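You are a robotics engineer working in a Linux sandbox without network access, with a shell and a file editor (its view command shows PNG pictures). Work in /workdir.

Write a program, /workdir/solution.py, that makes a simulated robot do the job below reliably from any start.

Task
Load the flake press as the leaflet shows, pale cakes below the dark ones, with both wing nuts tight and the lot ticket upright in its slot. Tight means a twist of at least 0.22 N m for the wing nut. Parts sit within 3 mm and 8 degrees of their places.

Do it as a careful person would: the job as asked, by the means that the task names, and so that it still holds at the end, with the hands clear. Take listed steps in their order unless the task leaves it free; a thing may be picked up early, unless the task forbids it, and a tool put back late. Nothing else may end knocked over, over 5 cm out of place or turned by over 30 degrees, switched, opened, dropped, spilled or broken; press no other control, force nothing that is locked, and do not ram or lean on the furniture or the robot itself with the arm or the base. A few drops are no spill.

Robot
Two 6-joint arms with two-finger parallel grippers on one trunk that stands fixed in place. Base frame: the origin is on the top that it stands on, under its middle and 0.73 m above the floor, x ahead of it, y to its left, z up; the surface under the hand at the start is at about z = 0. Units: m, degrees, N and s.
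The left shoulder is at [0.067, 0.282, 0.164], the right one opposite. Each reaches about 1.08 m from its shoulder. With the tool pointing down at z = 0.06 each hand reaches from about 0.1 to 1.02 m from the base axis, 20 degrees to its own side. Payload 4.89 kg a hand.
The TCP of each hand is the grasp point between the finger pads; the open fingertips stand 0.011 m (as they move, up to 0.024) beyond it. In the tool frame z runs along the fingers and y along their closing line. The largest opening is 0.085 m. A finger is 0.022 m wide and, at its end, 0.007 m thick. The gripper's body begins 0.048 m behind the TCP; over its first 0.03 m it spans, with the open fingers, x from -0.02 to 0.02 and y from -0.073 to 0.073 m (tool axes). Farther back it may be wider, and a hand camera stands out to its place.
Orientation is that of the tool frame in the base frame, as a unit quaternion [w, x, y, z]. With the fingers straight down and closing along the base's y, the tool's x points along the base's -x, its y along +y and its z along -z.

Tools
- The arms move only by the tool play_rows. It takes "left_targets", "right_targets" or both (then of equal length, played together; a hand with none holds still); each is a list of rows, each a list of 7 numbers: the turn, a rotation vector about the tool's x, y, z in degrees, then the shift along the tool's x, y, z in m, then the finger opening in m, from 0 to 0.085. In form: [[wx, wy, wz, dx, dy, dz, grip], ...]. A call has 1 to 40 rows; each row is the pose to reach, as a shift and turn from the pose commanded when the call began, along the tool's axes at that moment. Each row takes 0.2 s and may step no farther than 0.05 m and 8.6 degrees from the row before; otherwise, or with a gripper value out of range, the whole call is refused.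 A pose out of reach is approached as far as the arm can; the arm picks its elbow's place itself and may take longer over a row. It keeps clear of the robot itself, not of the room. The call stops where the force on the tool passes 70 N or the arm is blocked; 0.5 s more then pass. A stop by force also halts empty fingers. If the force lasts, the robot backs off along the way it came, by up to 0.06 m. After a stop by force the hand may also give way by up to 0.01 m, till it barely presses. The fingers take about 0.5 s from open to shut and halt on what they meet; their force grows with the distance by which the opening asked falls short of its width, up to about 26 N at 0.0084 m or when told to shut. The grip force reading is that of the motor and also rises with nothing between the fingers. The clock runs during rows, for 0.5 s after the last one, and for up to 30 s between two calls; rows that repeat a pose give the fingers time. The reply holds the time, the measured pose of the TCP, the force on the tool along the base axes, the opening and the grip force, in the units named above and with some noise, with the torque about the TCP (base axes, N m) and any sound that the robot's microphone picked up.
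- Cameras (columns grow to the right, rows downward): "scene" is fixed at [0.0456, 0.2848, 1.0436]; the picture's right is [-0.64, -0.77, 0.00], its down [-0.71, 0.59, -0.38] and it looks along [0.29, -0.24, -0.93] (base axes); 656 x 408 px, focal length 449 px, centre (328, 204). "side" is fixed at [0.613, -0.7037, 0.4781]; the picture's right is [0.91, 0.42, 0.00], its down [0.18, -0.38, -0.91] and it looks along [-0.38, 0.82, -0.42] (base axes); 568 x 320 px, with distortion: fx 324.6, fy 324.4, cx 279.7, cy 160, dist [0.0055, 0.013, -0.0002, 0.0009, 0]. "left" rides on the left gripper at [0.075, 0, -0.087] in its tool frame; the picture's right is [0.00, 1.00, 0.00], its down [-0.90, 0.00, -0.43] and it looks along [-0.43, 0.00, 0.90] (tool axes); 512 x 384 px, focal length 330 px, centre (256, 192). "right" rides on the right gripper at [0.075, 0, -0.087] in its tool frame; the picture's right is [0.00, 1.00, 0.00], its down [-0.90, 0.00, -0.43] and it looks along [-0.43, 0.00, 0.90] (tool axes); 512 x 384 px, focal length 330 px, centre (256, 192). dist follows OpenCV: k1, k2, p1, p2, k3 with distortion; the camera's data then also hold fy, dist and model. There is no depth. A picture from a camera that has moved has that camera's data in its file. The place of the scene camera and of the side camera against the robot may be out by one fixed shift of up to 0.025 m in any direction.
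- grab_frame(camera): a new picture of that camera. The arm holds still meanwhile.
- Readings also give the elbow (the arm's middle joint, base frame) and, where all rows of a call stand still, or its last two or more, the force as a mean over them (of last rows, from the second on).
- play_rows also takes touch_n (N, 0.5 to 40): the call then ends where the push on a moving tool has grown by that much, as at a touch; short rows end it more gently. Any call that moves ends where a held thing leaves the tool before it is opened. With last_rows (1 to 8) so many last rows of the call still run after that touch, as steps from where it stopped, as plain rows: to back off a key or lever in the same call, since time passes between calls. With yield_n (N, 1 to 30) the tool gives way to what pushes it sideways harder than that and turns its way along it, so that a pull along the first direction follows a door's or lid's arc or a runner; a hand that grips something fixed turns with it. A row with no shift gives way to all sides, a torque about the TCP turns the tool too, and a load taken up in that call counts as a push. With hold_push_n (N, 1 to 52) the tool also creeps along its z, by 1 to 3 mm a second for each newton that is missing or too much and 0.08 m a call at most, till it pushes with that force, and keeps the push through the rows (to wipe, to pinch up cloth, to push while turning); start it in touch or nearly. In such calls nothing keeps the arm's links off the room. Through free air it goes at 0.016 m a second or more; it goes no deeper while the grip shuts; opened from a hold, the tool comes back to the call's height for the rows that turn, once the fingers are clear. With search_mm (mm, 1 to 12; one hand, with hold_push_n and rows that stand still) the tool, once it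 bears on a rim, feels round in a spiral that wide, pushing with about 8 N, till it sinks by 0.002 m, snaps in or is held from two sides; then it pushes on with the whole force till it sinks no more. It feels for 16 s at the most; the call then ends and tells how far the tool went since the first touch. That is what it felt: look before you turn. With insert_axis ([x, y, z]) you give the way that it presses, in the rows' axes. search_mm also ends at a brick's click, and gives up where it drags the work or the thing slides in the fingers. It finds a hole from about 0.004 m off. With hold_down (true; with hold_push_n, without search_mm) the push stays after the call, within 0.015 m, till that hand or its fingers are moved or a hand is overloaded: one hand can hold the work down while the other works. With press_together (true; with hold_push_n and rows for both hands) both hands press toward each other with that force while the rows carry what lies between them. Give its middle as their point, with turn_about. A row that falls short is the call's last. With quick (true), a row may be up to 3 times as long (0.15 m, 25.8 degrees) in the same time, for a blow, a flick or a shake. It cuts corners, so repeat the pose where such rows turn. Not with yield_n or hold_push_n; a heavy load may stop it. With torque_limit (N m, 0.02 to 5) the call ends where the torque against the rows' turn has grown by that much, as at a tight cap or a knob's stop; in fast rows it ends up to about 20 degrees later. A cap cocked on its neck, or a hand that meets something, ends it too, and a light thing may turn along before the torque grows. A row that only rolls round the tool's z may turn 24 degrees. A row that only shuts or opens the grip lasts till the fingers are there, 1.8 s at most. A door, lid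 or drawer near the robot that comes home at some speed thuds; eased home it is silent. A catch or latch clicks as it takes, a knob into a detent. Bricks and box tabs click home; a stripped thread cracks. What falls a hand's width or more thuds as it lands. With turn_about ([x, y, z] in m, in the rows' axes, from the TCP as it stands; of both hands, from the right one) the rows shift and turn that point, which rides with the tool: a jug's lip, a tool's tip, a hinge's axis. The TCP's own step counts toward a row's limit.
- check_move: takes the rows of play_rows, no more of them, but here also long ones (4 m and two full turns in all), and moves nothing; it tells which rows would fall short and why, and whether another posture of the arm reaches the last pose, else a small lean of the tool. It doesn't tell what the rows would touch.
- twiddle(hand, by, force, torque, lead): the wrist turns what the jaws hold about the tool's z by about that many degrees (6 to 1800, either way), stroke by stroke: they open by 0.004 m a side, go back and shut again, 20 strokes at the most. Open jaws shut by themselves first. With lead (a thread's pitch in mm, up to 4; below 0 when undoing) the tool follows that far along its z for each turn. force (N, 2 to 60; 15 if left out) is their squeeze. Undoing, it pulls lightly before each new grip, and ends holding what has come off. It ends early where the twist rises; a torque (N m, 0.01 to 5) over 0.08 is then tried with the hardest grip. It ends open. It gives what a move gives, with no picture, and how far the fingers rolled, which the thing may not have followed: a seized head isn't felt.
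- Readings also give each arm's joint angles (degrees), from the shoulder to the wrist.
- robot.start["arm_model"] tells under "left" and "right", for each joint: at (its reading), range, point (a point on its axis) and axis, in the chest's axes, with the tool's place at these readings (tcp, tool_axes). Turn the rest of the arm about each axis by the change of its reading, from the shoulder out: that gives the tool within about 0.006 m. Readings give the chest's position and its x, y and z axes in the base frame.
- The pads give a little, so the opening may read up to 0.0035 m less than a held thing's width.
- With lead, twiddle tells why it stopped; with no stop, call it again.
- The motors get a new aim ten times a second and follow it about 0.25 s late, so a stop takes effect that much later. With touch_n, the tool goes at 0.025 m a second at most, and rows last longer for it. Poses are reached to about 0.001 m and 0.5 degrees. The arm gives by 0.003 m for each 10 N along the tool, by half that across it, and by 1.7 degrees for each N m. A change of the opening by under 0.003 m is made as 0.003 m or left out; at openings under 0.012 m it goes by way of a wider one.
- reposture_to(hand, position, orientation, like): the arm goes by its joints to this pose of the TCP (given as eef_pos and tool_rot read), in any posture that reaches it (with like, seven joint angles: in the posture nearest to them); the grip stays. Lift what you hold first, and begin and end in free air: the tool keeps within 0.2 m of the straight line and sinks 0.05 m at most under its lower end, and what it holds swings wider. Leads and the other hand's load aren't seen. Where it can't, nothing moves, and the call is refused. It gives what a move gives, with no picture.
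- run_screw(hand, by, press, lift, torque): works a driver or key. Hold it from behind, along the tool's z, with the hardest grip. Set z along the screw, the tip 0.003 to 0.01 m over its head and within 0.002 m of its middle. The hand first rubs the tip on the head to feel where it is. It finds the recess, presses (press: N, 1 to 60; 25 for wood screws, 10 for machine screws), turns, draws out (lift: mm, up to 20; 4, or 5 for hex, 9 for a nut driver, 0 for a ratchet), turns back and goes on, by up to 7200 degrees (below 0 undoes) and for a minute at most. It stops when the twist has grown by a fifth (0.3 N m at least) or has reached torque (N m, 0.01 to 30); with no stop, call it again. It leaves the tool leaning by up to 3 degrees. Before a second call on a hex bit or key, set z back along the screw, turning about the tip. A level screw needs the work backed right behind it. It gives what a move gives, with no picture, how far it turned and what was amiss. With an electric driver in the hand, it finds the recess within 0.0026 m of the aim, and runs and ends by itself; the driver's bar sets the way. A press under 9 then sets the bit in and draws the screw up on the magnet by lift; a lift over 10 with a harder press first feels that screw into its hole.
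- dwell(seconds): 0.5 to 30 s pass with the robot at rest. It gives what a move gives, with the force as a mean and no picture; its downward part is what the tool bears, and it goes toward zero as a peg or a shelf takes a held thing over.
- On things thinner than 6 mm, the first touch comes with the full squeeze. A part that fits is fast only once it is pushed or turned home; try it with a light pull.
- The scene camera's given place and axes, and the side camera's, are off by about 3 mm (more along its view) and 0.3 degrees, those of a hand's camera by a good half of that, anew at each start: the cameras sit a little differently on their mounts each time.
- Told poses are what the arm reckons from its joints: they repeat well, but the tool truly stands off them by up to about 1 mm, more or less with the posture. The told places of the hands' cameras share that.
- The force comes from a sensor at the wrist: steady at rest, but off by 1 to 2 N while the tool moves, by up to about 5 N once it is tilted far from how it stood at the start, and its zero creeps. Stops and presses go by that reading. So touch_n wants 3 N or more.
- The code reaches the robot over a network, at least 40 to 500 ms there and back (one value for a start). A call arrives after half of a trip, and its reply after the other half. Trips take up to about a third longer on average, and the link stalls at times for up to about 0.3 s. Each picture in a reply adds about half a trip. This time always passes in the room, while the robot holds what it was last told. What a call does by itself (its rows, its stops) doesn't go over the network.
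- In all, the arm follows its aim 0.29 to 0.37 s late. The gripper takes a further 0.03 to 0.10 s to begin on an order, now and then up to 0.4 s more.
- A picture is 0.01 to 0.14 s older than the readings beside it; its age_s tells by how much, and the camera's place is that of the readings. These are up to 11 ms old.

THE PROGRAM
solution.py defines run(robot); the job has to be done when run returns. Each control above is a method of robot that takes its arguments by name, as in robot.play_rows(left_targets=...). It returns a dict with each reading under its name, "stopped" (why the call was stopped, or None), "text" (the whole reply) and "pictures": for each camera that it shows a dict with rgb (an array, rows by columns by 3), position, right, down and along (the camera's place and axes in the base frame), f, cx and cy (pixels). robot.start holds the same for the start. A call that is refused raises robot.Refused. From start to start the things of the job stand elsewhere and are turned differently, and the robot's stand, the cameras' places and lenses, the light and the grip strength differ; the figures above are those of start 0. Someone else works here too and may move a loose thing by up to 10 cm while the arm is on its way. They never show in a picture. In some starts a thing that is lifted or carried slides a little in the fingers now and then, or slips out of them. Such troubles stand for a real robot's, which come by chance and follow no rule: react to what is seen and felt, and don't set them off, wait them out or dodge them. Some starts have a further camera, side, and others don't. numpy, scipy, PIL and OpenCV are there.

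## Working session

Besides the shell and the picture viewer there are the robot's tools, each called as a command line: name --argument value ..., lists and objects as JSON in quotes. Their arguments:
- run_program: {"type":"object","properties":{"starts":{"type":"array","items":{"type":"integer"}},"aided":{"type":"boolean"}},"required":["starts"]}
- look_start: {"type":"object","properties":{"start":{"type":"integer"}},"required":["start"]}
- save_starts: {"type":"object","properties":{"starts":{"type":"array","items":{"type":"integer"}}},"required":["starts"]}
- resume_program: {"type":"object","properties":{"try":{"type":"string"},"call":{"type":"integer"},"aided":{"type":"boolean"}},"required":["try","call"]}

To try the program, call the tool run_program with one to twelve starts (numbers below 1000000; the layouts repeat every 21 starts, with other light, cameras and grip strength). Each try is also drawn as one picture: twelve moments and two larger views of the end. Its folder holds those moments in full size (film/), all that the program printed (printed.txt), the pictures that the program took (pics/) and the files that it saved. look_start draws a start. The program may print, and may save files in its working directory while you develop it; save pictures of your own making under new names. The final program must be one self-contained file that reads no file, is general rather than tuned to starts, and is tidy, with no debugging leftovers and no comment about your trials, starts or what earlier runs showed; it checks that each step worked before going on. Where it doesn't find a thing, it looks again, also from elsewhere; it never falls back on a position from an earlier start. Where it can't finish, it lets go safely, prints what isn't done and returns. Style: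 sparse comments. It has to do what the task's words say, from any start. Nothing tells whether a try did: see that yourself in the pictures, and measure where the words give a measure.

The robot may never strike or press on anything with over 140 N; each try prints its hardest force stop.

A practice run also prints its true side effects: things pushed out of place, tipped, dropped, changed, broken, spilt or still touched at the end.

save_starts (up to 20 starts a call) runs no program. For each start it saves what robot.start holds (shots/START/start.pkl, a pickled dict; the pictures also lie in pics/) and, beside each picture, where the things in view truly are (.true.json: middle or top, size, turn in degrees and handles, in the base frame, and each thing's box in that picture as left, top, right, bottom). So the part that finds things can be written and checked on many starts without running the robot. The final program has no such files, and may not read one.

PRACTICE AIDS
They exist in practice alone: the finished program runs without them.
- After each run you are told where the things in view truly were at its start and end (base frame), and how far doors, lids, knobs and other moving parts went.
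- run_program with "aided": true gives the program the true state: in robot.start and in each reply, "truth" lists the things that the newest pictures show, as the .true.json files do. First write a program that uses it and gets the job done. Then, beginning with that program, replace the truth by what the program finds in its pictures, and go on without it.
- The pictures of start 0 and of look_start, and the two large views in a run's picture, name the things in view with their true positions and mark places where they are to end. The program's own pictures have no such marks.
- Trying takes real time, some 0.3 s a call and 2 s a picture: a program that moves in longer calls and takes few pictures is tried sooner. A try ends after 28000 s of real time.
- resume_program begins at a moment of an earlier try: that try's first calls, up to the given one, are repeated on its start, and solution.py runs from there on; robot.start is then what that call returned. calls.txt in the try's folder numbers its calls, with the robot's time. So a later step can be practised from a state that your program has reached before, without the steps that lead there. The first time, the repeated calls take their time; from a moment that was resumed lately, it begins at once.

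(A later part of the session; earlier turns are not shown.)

run_program --starts '[600000,600001,600002,600003,600004,600005,600006,600007,600008]'

```text
start 600000: the program ran to its end; ended at 1580 s after 872 calls; force stops 0; side effects: none; picture: runs/063_start600000/film.png
truly, at the start (base frame, m): press bed middle [0.303, 0.059, 0.065], turned -159.0 degrees; pale leaf cake middle [0.216, 0.39, 0.019], turned -27.0 degrees; dark leaf cake middle [0.208, 0.228, 0.019], turned 46.0 degrees; parting plate middle [0.312, -0.085, 0.023], turned -90.0 degrees; follower block middle [0.305, 0.34, 0.025], turned -170.0 degrees; die spring middle [0.401, 0.269, 0.024], turned 57.0 degrees; pale leaf cake middle [0.233, 0.315, 0.019], turned -85.0 degrees; dark leaf cake middle [0.331, 0.246, 0.019], turned -125.0 degrees; parting plate middle [0.312, -0.17, 0.023], turned -90.0 degrees; follower block middle [0.412, 0.213, 0.025], turned 8.0 degrees; die spring middle [0.29, 0.411, 0.024], turned -145.0 degrees; yoke bar middle [0.4, -0.15, 0.017], turned -90.0 degrees; lot ticket middle [0.315, -0.235, 0.036], turned 180.0 degrees; wing nut middle [0.18, -0.172, 0.009], turned -91.0 degrees; wing nut middle [0.258, -0.205, 0.022], turned -79.0 degrees; flake press leaflet middle [0.586, 0.041, 0.133], turned -90.0 degrees
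truly, at the end (base frame, m): press bed middle [0.303, 0.058, 0.065], turned -159.0 degrees; pale leaf cake middle [0.27, 0.045, 0.026], turned 22.0 degrees; dark leaf cake middle [0.269, 0.044, 0.047], turned 111.0 degrees; parting plate middle [0.27, 0.045, 0.036], turned -69.0 degrees; follower block middle [0.269, 0.044, 0.069], turned -159.0 degrees; die spring middle [0.387, 0.09, 0.108], turned 38.0 degrees; pale leaf cake middle [0.336, 0.07, 0.026], turned -69.0 degrees; dark leaf cake middle [0.336, 0.071, 0.047], turned -69.0 degrees; parting plate middle [0.337, 0.07, 0.036], turned -159.0 degrees; follower block middle [0.337, 0.07, 0.069], turned 111.0 degrees; die spring middle [0.22, 0.025, 0.108], turned 132.0 degrees; yoke bar middle [0.304, 0.057, 0.089], turned -159.0 degrees; lot ticket middle [0.29, 0.093, 0.043], turned -159.0 degrees; wing nut middle [0.386, 0.09, 0.131], turned 102.0 degrees; wing nut middle [0.22, 0.026, 0.131], turned 23.0 degrees; filter flannel middle [0.425, -0.403, 0.02], its own corners [[0.413, -0.408, 0.001], [0.348, -0.49, 0.01], [0.378, -0.491, 0.041], [0.548, -0.341, 0.001]], 26% lying open
Setback: the pale cake has slipped out of the fingers.
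The press is loaded.

start 600001: the program ran to its end; ended at 1371 s after 843 calls; force stops 0; side effects: none; picture: runs/063_start600001/film.png
truly, at the start (base frame, m): press bed middle [0.288, -0.028, 0.065], turned 19.0 degrees; pale leaf cake middle [0.215, 0.316, 0.019], turned 152.0 degrees; dark leaf cake middle [0.306, 0.308, 0.019], turned -89.0 degrees; parting plate middle [0.308, -0.179, 0.023], turned -88.0 degrees; follower block middle [0.383, 0.342, 0.025], turned 74.0 degrees; die spring middle [0.328, 0.171, 0.024], turned 31.0 degrees; pale leaf cake middle [0.211, 0.155, 0.019], turned 50.0 degrees; dark leaf cake middle [0.314, 0.224, 0.019], turned -79.0 degrees; parting plate middle [0.311, -0.264, 0.023], turned -88.0 degrees; follower block middle [0.425, 0.25, 0.025], turned 161.0 degrees; die spring middle [0.413, 0.162, 0.024], turned -155.0 degrees; yoke bar middle [0.398, -0.241, 0.017], turned -88.0 degrees; lot ticket middle [0.317, -0.329, 0.036], turned -178.0 degrees; wing nut middle [0.238, -0.21, 0.022], turned -130.0 degrees; wing nut middle [0.234, -0.32, 0.022], turned -51.0 degrees; flake press leaflet middle [0.584, -0.083, 0.133], turned -88.0 degrees
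truly, at the end (base frame, m): press bed middle [0.287, -0.029, 0.065], turned 19.0 degrees; pale leaf cake middle [0.254, -0.041, 0.026], turned -161.0 degrees; dark leaf cake middle [0.321, -0.018, 0.047], turned -72.0 degrees; parting plate middle [0.253, -0.04, 0.036], turned -71.0 degrees; follower block middle [0.321, -0.018, 0.069], turned 109.0 degrees; die spring middle [0.372, 0.0, 0.108], turned 9.0 degrees; pale leaf cake middle [0.322, -0.018, 0.026], turned -71.0 degrees; dark leaf cake middle [0.253, -0.041, 0.047], turned 19.0 degrees; parting plate middle [0.321, -0.018, 0.036], turned -161.0 degrees; follower block middle [0.253, -0.041, 0.069], turned -161.0 degrees; die spring middle [0.203, -0.057, 0.108], turned 165.0 degrees; yoke bar middle [0.287, -0.029, 0.089], turned -161.0 degrees; lot ticket middle [0.299, -0.065, 0.043], turned -161.0 degrees; wing nut middle [0.372, 0.0, 0.131], turned -13.0 degrees; wing nut middle [0.203, -0.057, 0.131], turned 91.0 degrees; filter flannel middle [0.425, -0.503, 0.02], its own corners [[0.413, -0.508, 0.001], [0.348, -0.59, 0.01], [0.378, -0.591, 0.041], [0.548, -0.441, 0.001]], 26% lying open
Setback: the dark cake has been moved.
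The press is loaded.

start 600002: the program ran to its end; ended at 1382 s after 789 calls; force stops 0; side effects: none; picture: runs/063_start600002/film.png
truly, at the start (base frame, m): press bed middle [0.273, -0.006, 0.065], turned -160.0 degrees; pale leaf cake middle [0.202, 0.296, 0.019], turned -34.0 degrees; dark leaf cake middle [0.315, 0.3, 0.019], turned -95.0 degrees; parting plate middle [0.319, -0.183, 0.023], turned -93.0 degrees; follower block middle [0.397, 0.3, 0.025], turned -90.0 degrees; die spring middle [0.427, 0.127, 0.024], turned -127.0 degrees; pale leaf cake middle [0.203, 0.135, 0.019], turned -67.0 degrees; dark leaf cake middle [0.285, 0.21, 0.019], turned 88.0 degrees; parting plate middle [0.314, -0.268, 0.023], turned -93.0 degrees; follower block middle [0.393, 0.187, 0.025], turned -67.0 degrees; die spring middle [0.333, 0.153, 0.024], turned -31.0 degrees; yoke bar middle [0.403, -0.253, 0.017], turned -93.0 degrees; lot ticket middle [0.314, -0.333, 0.036], turned 177.0 degrees; wing nut middle [0.24, -0.184, 0.022], turned 87.0 degrees; wing nut middle [0.229, -0.26, 0.022], turned 73.0 degrees; filter flannel middle [0.425, -0.503, 0.02], its own corners [[0.413, -0.508, 0.001], [0.348, -0.59, 0.01], [0.378, -0.591, 0.041], [0.547, -0.441, 0.001]], 26% lying open
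truly, at the end (base frame, m): press bed middle [0.273, -0.006, 0.065], turned -160.0 degrees; pale leaf cake middle [0.24, -0.019, 0.026], turned 20.0 degrees; dark leaf cake middle [0.308, 0.006, 0.047], turned -70.0 degrees; parting plate middle [0.24, -0.018, 0.036], turned -70.0 degrees; follower block middle [0.308, 0.006, 0.069], turned -70.0 degrees; die spring middle [0.189, -0.037, 0.107], turned -158.0 degrees; pale leaf cake middle [0.307, 0.006, 0.026], turned -160.0 degrees; dark leaf cake middle [0.24, -0.019, 0.047], turned 110.0 degrees; parting plate middle [0.307, 0.006, 0.036], turned -160.0 degrees; follower block middle [0.239, -0.019, 0.069], turned -70.0 degrees; die spring middle [0.357, 0.024, 0.108], turned -48.0 degrees; yoke bar middle [0.273, -0.006, 0.089], turned -160.0 degrees; lot ticket middle [0.26, 0.029, 0.043], turned -160.0 degrees; wing nut middle [0.357, 0.023, 0.131], turned 169.0 degrees; wing nut middle [0.189, -0.036, 0.131], turned 105.0 degrees; filter flannel middle [0.425, -0.503, 0.02], its own corners [[0.413, -0.508, 0.001], [0.348, -0.59, 0.01], [0.378, -0.591, 0.041], [0.547, -0.441, 0.001]], 26% lying open
The press is loaded.

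start 600003: the program ran to its end; ended at 1654 s after 907 calls; force stops 0; side effects: none; picture: runs/063_start600003/film.png
truly, at the start (base frame, m): press bed middle [0.281, 0.114, 0.065], turned -1.0 degrees; pale leaf cake middle [0.217, 0.391, 0.019], turned 51.0 degrees; dark leaf cake middle [0.322, 0.411, 0.019], turned -41.0 degrees; parting plate middle [0.303, -0.091, 0.023], turned -88.0 degrees; follower block middle [0.408, 0.296, 0.025], turned 67.0 degrees; die spring middle [0.256, 0.212, 0.024], turned -175.0 degrees; pale leaf cake middle [0.214, 0.282, 0.019], turned 138.0 degrees; dark leaf cake middle [0.322, 0.325, 0.019], turned -59.0 degrees; parting plate middle [0.306, -0.176, 0.023], turned -88.0 degrees; follower block middle [0.412, 0.211, 0.025], turned 0.0 degrees; die spring middle [0.303, 0.216, 0.024], turned 82.0 degrees; yoke bar middle [0.394, -0.152, 0.017], turned -88.0 degrees; lot ticket middle [0.312, -0.241, 0.036], turned -178.0 degrees; wing nut middle [0.198, -0.101, 0.022], turned -97.0 degrees; wing nut middle [0.217, -0.162, 0.022], turned -161.0 degrees; flake press leaflet middle [0.586, 0.041, 0.133], turned -95.0 degrees
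truly, at the end (base frame, m): press bed middle [0.281, 0.114, 0.065], turned -1.0 degrees; pale leaf cake middle [0.245, 0.114, 0.026], turned 89.0 degrees; dark leaf cake middle [0.322, 0.411, 0.019], turned -41.0 degrees; parting plate middle [0.231, 0.118, 0.055], turned -88.0 degrees; follower block middle [0.408, 0.296, 0.025], turned 67.0 degrees; die spring middle [0.256, 0.212, 0.024], turned -175.0 degrees; pale leaf cake middle [0.317, 0.114, 0.026], turned 89.0 degrees; dark leaf cake middle [0.278, 0.359, 0.019], turned -59.0 degrees; parting plate middle [0.318, 0.113, 0.037], turned 179.0 degrees; follower block middle [0.254, 0.015, 0.014], turned 120.0 degrees; die spring middle [0.303, 0.216, 0.024], turned 82.0 degrees; yoke bar middle [0.394, -0.152, 0.017], turned -88.0 degrees; lot ticket middle [0.312, -0.241, 0.036], turned -178.0 degrees; wing nut middle [0.198, -0.101, 0.022], turned -97.0 degrees; wing nut middle [0.217, -0.162, 0.022], turned -161.0 degrees; filter flannel middle [0.425, -0.403, 0.02], its own corners [[0.413, -0.408, 0.001], [0.348, -0.49, 0.01], [0.378, -0.491, 0.041], [0.548, -0.341, 0.001]], 26% lying open
Setback: the parting plate has slipped out of the fingers.
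Setback: no hand can take the parting plate.
Setback: no hand can take the parting plate.
Setback: no hand can take the parting plate.
Setback: the parting plate is not where it was seen.
Setback: the parting plate is not where it was seen.
Setback: the follower block has slipped out of the fingers.
Setback: something lies where the parting plate was to be set down.
Setback: the follower block is not where it was seen.
Setback: the parting plate does not go home.
Setback: something lies where the parting plate was to be set down.
Setback: something lies where the parting plate was to be set down.
Not done: 1 x parting plate not in place, 2 x dark cake not in place, 2 x follower block not in place, 1 x yoke bar not in place, 2 x die spring not in place, 2 x wing nut not in place, 1 x lot ticket not in place, wing nuts not tight

start 600004: the program ran to its end; ended at 1389 s after 859 calls; force stops 0; side effects: none; picture: runs/063_start600004/film.png
truly, at the start (base frame, m): press bed middle [0.329, -0.012, 0.065], turned -19.0 degrees; pale leaf cake middle [0.197, 0.302, 0.018], turned -132.0 degrees; dark leaf cake middle [0.3, 0.314, 0.019], turned 0.0 degrees; parting plate middle [0.32, -0.183, 0.023], turned -94.0 degrees; follower block middle [0.397, 0.3, 0.025], turned -90.0 degrees; die spring middle [0.249, 0.158, 0.024], turned 68.0 degrees; pale leaf cake middle [0.204, 0.219, 0.019], turned -18.0 degrees; dark leaf cake middle [0.315, 0.215, 0.019], turned -85.0 degrees; parting plate middle [0.314, -0.267, 0.023], turned -94.0 degrees; follower block middle [0.397, 0.215, 0.025], turned -90.0 degrees; die spring middle [0.333, 0.131, 0.024], turned 67.0 degrees; yoke bar middle [0.403, -0.254, 0.017], turned -94.0 degrees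; lot ticket middle [0.312, -0.332, 0.036], turned 176.0 degrees; wing nut middle [0.264, -0.137, 0.022], turned 127.0 degrees; wing nut middle [0.222, -0.203, 0.022], turned -150.0 degrees; flake press leaflet middle [0.587, 0.066, 0.133], turned -91.0 degrees
truly, at the end (base frame, m): press bed middle [0.33, -0.012, 0.065], turned -19.0 degrees; pale leaf cake middle [0.296, 0.0, 0.026], turned -109.0 degrees; dark leaf cake middle [0.364, -0.023, 0.047], turned -19.0 degrees; parting plate middle [0.296, 0.0, 0.036], turned -109.0 degrees; follower block middle [0.364, -0.023, 0.069], turned 161.0 degrees; die spring middle [0.414, -0.041, 0.108], turned 69.0 degrees; pale leaf cake middle [0.363, -0.024, 0.026], turned -109.0 degrees; dark leaf cake middle [0.296, 0.0, 0.047], turned -109.0 degrees; parting plate middle [0.365, -0.024, 0.036], turned 161.0 degrees; follower block middle [0.296, 0.0, 0.069], turned -109.0 degrees; die spring middle [0.246, 0.018, 0.108], turned 47.0 degrees; yoke bar middle [0.33, -0.012, 0.089], turned 161.0 degrees; lot ticket middle [0.318, -0.048, 0.043], turned 161.0 degrees; wing nut middle [0.414, -0.041, 0.131], turned 10.0 degrees; wing nut middle [0.246, 0.017, 0.131], turned -85.0 degrees; filter flannel middle [0.425, -0.503, 0.02], its own corners [[0.413, -0.508, 0.001], [0.348, -0.59, 0.01], [0.378, -0.591, 0.041], [0.547, -0.441, 0.001]], 26% lying open
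Setback: the fingers met something on their way to the follower block.
Setback: no wing nut is in sight.
Setback: no wing nut is in sight.
The press is loaded.

start 600005: the program ran to its end; ended at 1401 s after 853 calls; force stops 0; side effects: none; picture: runs/063_start600005/film.png
truly, at the start (base frame, m): press bed middle [0.315, -0.015, 0.065], turned -90.0 degrees; pale leaf cake middle [0.238, 0.324, 0.019], turned -29.0 degrees; dark leaf cake middle [0.315, 0.3, 0.019], turned -95.0 degrees; parting plate middle [0.312, -0.185, 0.023], turned -90.0 degrees; follower block middle [0.397, 0.3, 0.025], turned -90.0 degrees; die spring middle [0.224, 0.088, 0.009], turned -180.0 degrees; pale leaf cake middle [0.233, 0.215, 0.019], turned -85.0 degrees; dark leaf cake middle [0.315, 0.215, 0.019], turned -85.0 degrees; parting plate middle [0.312, -0.27, 0.023], turned -90.0 degrees; follower block middle [0.439, 0.213, 0.023], turned -33.0 degrees; die spring middle [0.365, 0.137, 0.024], turned 90.0 degrees; yoke bar middle [0.42, -0.18, 0.017], turned -87.0 degrees; lot ticket middle [0.315, -0.335, 0.036], turned 180.0 degrees; wing nut middle [0.235, -0.219, 0.022], turned 135.0 degrees; wing nut middle [0.217, -0.318, 0.022], turned -172.0 degrees; flake press leaflet middle [0.612, -0.025, 0.133], turned -91.0 degrees
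truly, at the end (base frame, m): press bed middle [0.315, -0.015, 0.065], turned -90.0 degrees; pale leaf cake middle [0.315, 0.021, 0.026], turned -90.0 degrees; dark leaf cake middle [0.315, -0.051, 0.047], turned 180.0 degrees; parting plate middle [0.315, -0.05, 0.036], turned 0.0 degrees; follower block middle [0.315, -0.051, 0.069], turned -180.0 degrees; die spring middle [0.315, -0.104, 0.108], turned -9.0 degrees; pale leaf cake middle [0.315, -0.051, 0.026], turned 0.0 degrees; dark leaf cake middle [0.315, 0.022, 0.047], turned 180.0 degrees; parting plate middle [0.315, 0.021, 0.036], turned -90.0 degrees; follower block middle [0.315, 0.021, 0.069], turned -90.0 degrees; die spring middle [0.315, 0.074, 0.108], turned 65.0 degrees; yoke bar middle [0.315, -0.016, 0.089], turned -90.0 degrees; lot ticket middle [0.277, -0.015, 0.043], turned -90.0 degrees; wing nut middle [0.315, 0.074, 0.131], turned -72.0 degrees; wing nut middle [0.315, -0.104, 0.131], turned 149.0 degrees; filter flannel middle [0.425, -0.503, 0.02], its own corners [[0.413, -0.508, 0.001], [0.348, -0.59, 0.01], [0.378, -0.591, 0.041], [0.547, -0.441, 0.001]], 26% lying open
Setback: the dark cake does not show in its place.
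The press is loaded.

start 600006: the program ran to its end; ended at 1555 s after 820 calls; force stops 0; side effects: none; picture: runs/063_start600006/film.png
truly, at the start (base frame, m): press bed middle [0.322, 0.049, 0.065], turned 22.0 degrees; pale leaf cake middle [0.216, 0.341, 0.019], turned -41.0 degrees; dark leaf cake middle [0.32, 0.385, 0.019], turned -178.0 degrees; parting plate middle [0.307, -0.135, 0.023], turned -88.0 degrees; follower block middle [0.398, 0.353, 0.025], turned -90.0 degrees; die spring middle [0.317, 0.218, 0.024], turned -97.0 degrees; pale leaf cake middle [0.246, 0.262, 0.019], turned -11.0 degrees; dark leaf cake middle [0.316, 0.268, 0.019], turned -85.0 degrees; parting plate middle [0.31, -0.22, 0.023], turned -88.0 degrees; follower block middle [0.398, 0.268, 0.025], turned -90.0 degrees; die spring middle [0.398, 0.211, 0.024], turned 34.0 degrees; yoke bar middle [0.397, -0.198, 0.017], turned -88.0 degrees; lot ticket middle [0.315, -0.285, 0.036], turned -178.0 degrees; wing nut middle [0.231, -0.165, 0.022], turned -112.0 degrees; wing nut middle [0.255, -0.227, 0.022], turned -110.0 degrees; flake press leaflet middle [0.604, 0.139, 0.133], turned -93.0 degrees
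truly, at the end (base frame, m): press bed middle [0.323, 0.048, 0.065], turned 22.0 degrees; pale leaf cake middle [0.289, 0.035, 0.026], turned -68.0 degrees; dark leaf cake middle [0.356, 0.062, 0.047], turned 111.0 degrees; parting plate middle [0.289, 0.036, 0.036], turned -68.0 degrees; follower block middle [0.357, 0.062, 0.069], turned -68.0 degrees; die spring middle [0.406, 0.083, 0.108], turned -107.0 degrees; pale leaf cake middle [0.356, 0.062, 0.026], turned -159.0 degrees; dark leaf cake middle [0.29, 0.036, 0.047], turned 22.0 degrees; parting plate middle [0.356, 0.062, 0.036], turned -158.0 degrees; follower block middle [0.29, 0.036, 0.069], turned -68.0 degrees; die spring middle [0.24, 0.016, 0.108], turned -11.0 degrees; yoke bar middle [0.323, 0.049, 0.089], turned -158.0 degrees; lot ticket middle [0.338, 0.014, 0.043], turned -158.0 degrees; wing nut middle [0.406, 0.082, 0.131], turned -4.0 degrees; wing nut middle [0.241, 0.015, 0.131], turned -70.0 degrees; filter flannel middle [0.425, -0.453, 0.02], its own corners [[0.413, -0.458, 0.001], [0.348, -0.54, 0.01], [0.378, -0.541, 0.041], [0.548, -0.391, 0.001]], 26% lying open
Setback: the follower block has been moved.
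The press is loaded.

start 600007: the program ran to its end; ended at 1549 s after 840 calls; force stops 0; side effects: none; picture: runs/063_start600007/film.png
truly, at the start (base frame, m): press bed middle [0.351, 0.095, 0.065], turned 30.0 degrees; pale leaf cake middle [0.204, 0.388, 0.019], turned 48.0 degrees; dark leaf cake middle [0.284, 0.415, 0.019], turned 90.0 degrees; parting plate middle [0.308, -0.083, 0.023], turned -83.0 degrees; follower block middle [0.397, 0.4, 0.025], turned -90.0 degrees; die spring middle [0.4, 0.227, 0.024], turned 89.0 degrees; pale leaf cake middle [0.194, 0.244, 0.017], turned 23.0 degrees; dark leaf cake middle [0.315, 0.315, 0.019], turned -85.0 degrees; parting plate middle [0.318, -0.168, 0.023], turned -83.0 degrees; follower block middle [0.397, 0.315, 0.025], turned -90.0 degrees; die spring middle [0.316, 0.246, 0.024], turned 44.0 degrees; yoke bar middle [0.403, -0.137, 0.017], turned -83.0 degrees; lot ticket middle [0.329, -0.232, 0.036], turned -173.0 degrees; wing nut middle [0.215, -0.127, 0.022], turned -38.0 degrees; wing nut middle [0.243, -0.241, 0.022], turned -142.0 degrees; flake press leaflet middle [0.617, 0.046, 0.133], turned -90.0 degrees
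truly, at the end (base frame, m): press bed middle [0.35, 0.095, 0.065], turned 30.0 degrees; pale leaf cake middle [0.319, 0.077, 0.026], turned 120.0 degrees; dark leaf cake middle [0.383, 0.113, 0.047], turned 120.0 degrees; parting plate middle [0.319, 0.078, 0.036], turned -60.0 degrees; follower block middle [0.382, 0.113, 0.069], turned -60.0 degrees; die spring middle [0.273, 0.051, 0.108], turned 50.0 degrees; pale leaf cake middle [0.382, 0.113, 0.026], turned -150.0 degrees; dark leaf cake middle [0.319, 0.077, 0.047], turned -60.0 degrees; parting plate middle [0.382, 0.113, 0.036], turned -150.0 degrees; follower block middle [0.318, 0.078, 0.069], turned -60.0 degrees; die spring middle [0.427, 0.139, 0.108], turned 31.0 degrees; yoke bar middle [0.351, 0.096, 0.089], turned -151.0 degrees; lot ticket middle [0.369, 0.063, 0.043], turned -150.0 degrees; wing nut middle [0.273, 0.051, 0.131], turned 105.0 degrees; wing nut middle [0.428, 0.139, 0.131], turned 11.0 degrees; filter flannel middle [0.425, -0.403, 0.02], its own corners [[0.413, -0.408, 0.001], [0.348, -0.49, 0.01], [0.378, -0.491, 0.041], [0.547, -0.341, 0.001]], 26% lying open
Setback: the dark cake does not show in its place.
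The press is loaded.

start 600008: the program ran to its end; ended at 1382 s after 807 calls; force stops 0; side effects: none; picture: runs/063_start600008/film.png
truly, at the start (base frame, m): press bed middle [0.294, -0.014, 0.065], turned 168.0 degrees; pale leaf cake middle [0.208, 0.338, 0.019], turned 96.0 degrees; dark leaf cake middle [0.315, 0.302, 0.019], turned -100.0 degrees; parting plate middle [0.308, -0.193, 0.023], turned -86.0 degrees; follower block middle [0.388, 0.198, 0.025], turned 168.0 degrees; die spring middle [0.288, 0.162, 0.024], turned 128.0 degrees; pale leaf cake middle [0.232, 0.262, 0.019], turned -105.0 degrees; dark leaf cake middle [0.308, 0.217, 0.019], turned -90.0 degrees; parting plate middle [0.314, -0.278, 0.023], turned -86.0 degrees; follower block middle [0.427, 0.1, 0.021], turned 77.0 degrees; die spring middle [0.201, 0.145, 0.024], turned 51.0 degrees; yoke bar middle [0.4, -0.252, 0.017], turned -86.0 degrees; lot ticket middle [0.322, -0.343, 0.036], turned -176.0 degrees; wing nut middle [0.239, -0.24, 0.022], turned -104.0 degrees; wing nut middle [0.253, -0.342, 0.022], turned 146.0 degrees; flake press leaflet middle [0.581, -0.06, 0.133], turned -88.0 degrees
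truly, at the end (base frame, m): press bed middle [0.295, -0.015, 0.065], turned 167.0 degrees; pale leaf cake middle [0.26, -0.007, 0.026], turned 167.0 degrees; dark leaf cake middle [0.33, -0.023, 0.047], turned -103.0 degrees; parting plate middle [0.26, -0.007, 0.036], turned -103.0 degrees; follower block middle [0.26, -0.007, 0.069], turned 167.0 degrees; die spring middle [0.381, -0.036, 0.108], turned 113.0 degrees; pale leaf cake middle [0.329, -0.023, 0.026], turned 77.0 degrees; dark leaf cake middle [0.26, -0.007, 0.047], turned -103.0 degrees; parting plate middle [0.33, -0.023, 0.036], turned -13.0 degrees; follower block middle [0.33, -0.023, 0.069], turned 77.0 degrees; die spring middle [0.209, 0.005, 0.108], turned 30.0 degrees; yoke bar middle [0.295, -0.016, 0.089], turned 167.0 degrees; lot ticket middle [0.304, 0.022, 0.043], turned 167.0 degrees; wing nut middle [0.208, 0.005, 0.131], turned 26.0 degrees; wing nut middle [0.381, -0.035, 0.131], turned -102.0 degrees; filter flannel middle [0.425, -0.503, 0.02], its own corners [[0.413, -0.508, 0.001], [0.348, -0.59, 0.01], [0.378, -0.591, 0.041], [0.547, -0.441, 0.001]], 26% lying open
The press is loaded.
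```

```bash
cd /workdir; cat > /tmp/mont2.py <<'E'
import os,cv2,numpy as np,sys
d='/workdir/runs/%s/pics/'%sys.argv[1]; a,b,n=map(int,sys.argv[2:5]); step=int(sys.argv[5]) if len(sys.argv)>5 else 1
fs=sorted([f for f in os.listdir(d) if f.endswith('.png')],key=lambda f:int(f.split('_')[0]))
fs=[f for f in fs if a<=int(f.split('_')[0])<=b][::step]
ims=[]
for f in fs[:n]:
    im=cv2.resize(cv2.imread(d+f),(224,168),interpolation=cv2.INTER_AREA); cv2.putText(im,f[:-4],(2,14),0,0.45,(0,255,255),1); ims.append(im)
while len(ims)%7: ims.append(ims[0]*0)
cv2.imwrite('/tmp/m.png',np.vstack([np.hstack(ims[i:i+7]) for i in range(0,len(ims),7)]))
E
python3 /tmp/mont2.py 063_start600003 130 420 42
```

```text
(no output)
```

View /tmp/m.png

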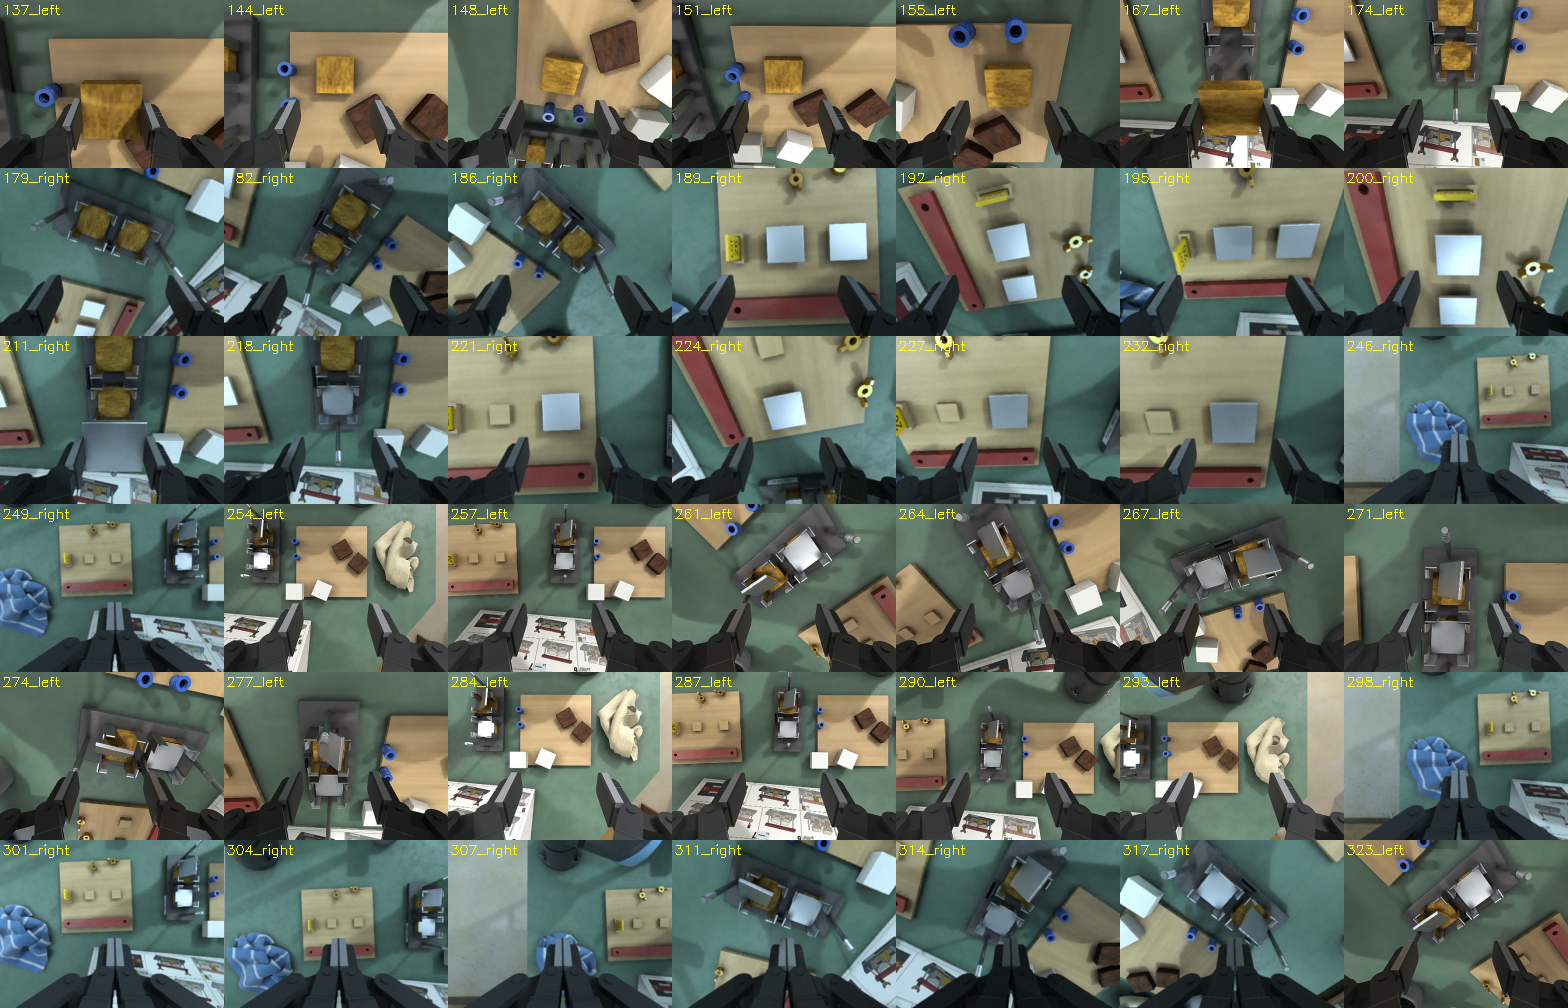

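```bash
cd /workdir && cmp solution.py /tmp/final_v3.py && echo same && wc -l solution.py && python3 -m py_compile solution.py && echo compiles && grep -n "open(\|imwrite\|imread\|pickle\|truth\|np.save\|np.load" solution.py; grep -n "#" solution.py | head -60
```

```text
same
1672 solution.py
compiles
21:# ---------------------------------------------------------------- poses
89:# ---------------------------------------------------------------- shapes, drawn in mm
177:    'parting plate': Shape([np.vstack([box((-25, 25), (-25, 25), [2.5]), brick(34, 34, 5)])]),  # only its top shows
188:# ---------------------------------------------------------------- the arms
191:CLOTH_TOP = 0.055  # what passes lower than this may catch a crumpled cloth
435:# ---------------------------------------------------------------- seeing
676:# ---------------------------------------------------------------- finding things
913:# ---------------------------------------------------------------- planning
917:DEPTHS = {  # how far below a part's middle the fingertips go, best first, in mm
922:LOWEST_TIPS = {'pale cake': 25, 'lot ticket': GUIDE_TOP + 1.5}  # any lower, and the fingers would come down on the guides
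923:AS_IT_LAY = 200  # the cost of setting a part down without standing it up
976:        if part.kind == 'wing nut' and width > 0.03:  # by its wing tips
979:            depths = [-0.003]  # leaves room under the fingers for leaning it over
986:            square = square @ shift(x=0.018)  # brings one of its holes under the camera
993:            aside = pointed * (0.01 if from_behind else 0.008) * min(1, abs(pitch) / 30)  # the pads' lower corners grip
1097:    if load.kind == 'yoke bar':  # taken on its edge, it is leant sideways until it falls flat
1155:# ---------------------------------------------------------------- the job
1163:THREAD, RUN_DOWN = 2230, 1980  # degrees from a stud's top to the nut's seat, and how many of them run free
1165:MOST_SETBACKS, MOST_MOVES = 12, 60  # without progress
1166:UNMEASURABLE = ValueError, IndexError, ArithmeticError, cv2.error  # from a picture that shows too little
1180:    # what is where
1301:    # taking a part
1310:            return None  # it is time to shift it some other way
1386:        if part.kind == 'wing nut' and not part.upright:  # its wing tips are barely off the ground
1409:            return True  # it shows only its edge
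1411:        across = 0.001 if thought.kind in ON_STUD else 1  # one picture doesn't tell a small part's distance
1436:    # putting it in
1475:            load.balked = True  # if it touches early once more, it hangs lower than was thought
1494:        home = np.clip(rim - 0.003, 0.0015, 0.012)  # a part that has slid in the fingers lands early
1501:            if above > rim - 0.003 or kind in STACK[4:] and above > home:  # a stud's thread ends in a step
1534:    # the wing nuts
1608:    # the whole
```

```bash
cd /workdir && ls -d runs/* 2>/dev/null | tail -8; ls | head -40
```

```text
runs/063_start600001
runs/063_start600002
runs/063_start600003
runs/063_start600004
runs/063_start600005
runs/063_start600006
runs/063_start600007
runs/063_start600008
__pycache__
all.py
dev
pics
runs
shots
solution.py
start0
```

```bash
cd /workdir && ls -d runs/06*; for d in runs/060_* runs/063_*; do echo "=== $d"; cat $d/printed.txt | cut -c1-200; done
```

```text
runs/060_start600009
runs/060_start600010
runs/060_start600011
runs/060_start600012
runs/060_start600013
runs/060_start600014
runs/060_start600015
runs/060_start600016
runs/060_start600017
runs/060_start600018
runs/060_start600019
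runs/060_start600020
runs/061_start600015
runs/062_start600013
runs/063_start600000
runs/063_start600001
runs/063_start600002
runs/063_start600003
runs/063_start600004
runs/063_start600005
runs/063_start600006
runs/063_start600007
runs/063_start600008
=== runs/060_start600009
Setback: the pale cake has slipped out of the fingers.
Setback: the dark cake is not where it was seen.
Setback: the wing nut has slipped out of the fingers.
The press is loaded.
=== runs/060_start600010
The press is loaded.
=== runs/060_start600011
Setback: the pale cake has been moved.
The press is loaded.
=== runs/060_start600012
The press is loaded.
=== runs/060_start600013
Setback: the follower block is not where it was seen.
Setback: the lot ticket has slipped out of the fingers.
The press is loaded.
=== runs/060_start600014
The press is loaded.
=== runs/060_start600015
Setback: the pale cake has slipped out of the fingers.
Setback: the wing nut has slipped out of the fingers.
Setback: the wing nut has slipped out of the fingers.
Setback: the lot ticket has slipped out of the fingers.
The press is loaded.
=== runs/060_start600016
Setback: the die spring has been moved.
The press is loaded.
=== runs/060_start600017
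The press is loaded.
=== runs/060_start600018
Setback: the yoke bar has been moved.
The press is loaded.
=== runs/060_start600019
Setback: the dark cake has been moved.
The press is loaded.
=== runs/060_start600020
The press is loaded.
=== runs/063_start600000
Setback: the pale cake has slipped out of the fingers.
The press is loaded.
=== runs/063_start600001
Setback: the dark cake has been moved.
The press is loaded.
=== runs/063_start600002
The press is loaded.
=== runs/063_start600003
Setback: the parting plate has slipped out of the fingers.
Setback: no hand can take the parting plate.
Setback: no hand can take the parting plate.
Setback: no hand can take the parting plate.
Setback: the parting plate is not where it was seen.
Setback: the parting plate is not where it was seen.
Setback: the follower block has slipped out of the fingers.
Setback: something lies where the parting plate was to be set down.
Setback: the follower block is not where it was seen.
Setback: the parting plate does not go home.
Setback: something lies where the parting plate was to be set down.
Setback: something lies where the parting plate was to be set down.
Not done: 1 x parting plate not in place, 2 x dark cake not in place, 2 x follower block not in place, 1 x yoke bar not in place, 2 x die spring not in place, 2 x wing nut not in place, 1 x lot ticket
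=== runs/063_start600004
Setback: the fingers met something on their way to the follower block.
Setback: no wing nut is in sight.
Setback: no wing nut is in sight.
The press is loaded.
=== runs/063_start600005
Setback: the dark cake does not show in its place.
The press is loaded.
=== runs/063_start600006
Setback: the follower block has been moved.
The press is loaded.
=== runs/063_start600007
Setback: the dark cake does not show in its place.
The press is loaded.
=== runs/063_start600008
The press is loaded.
```

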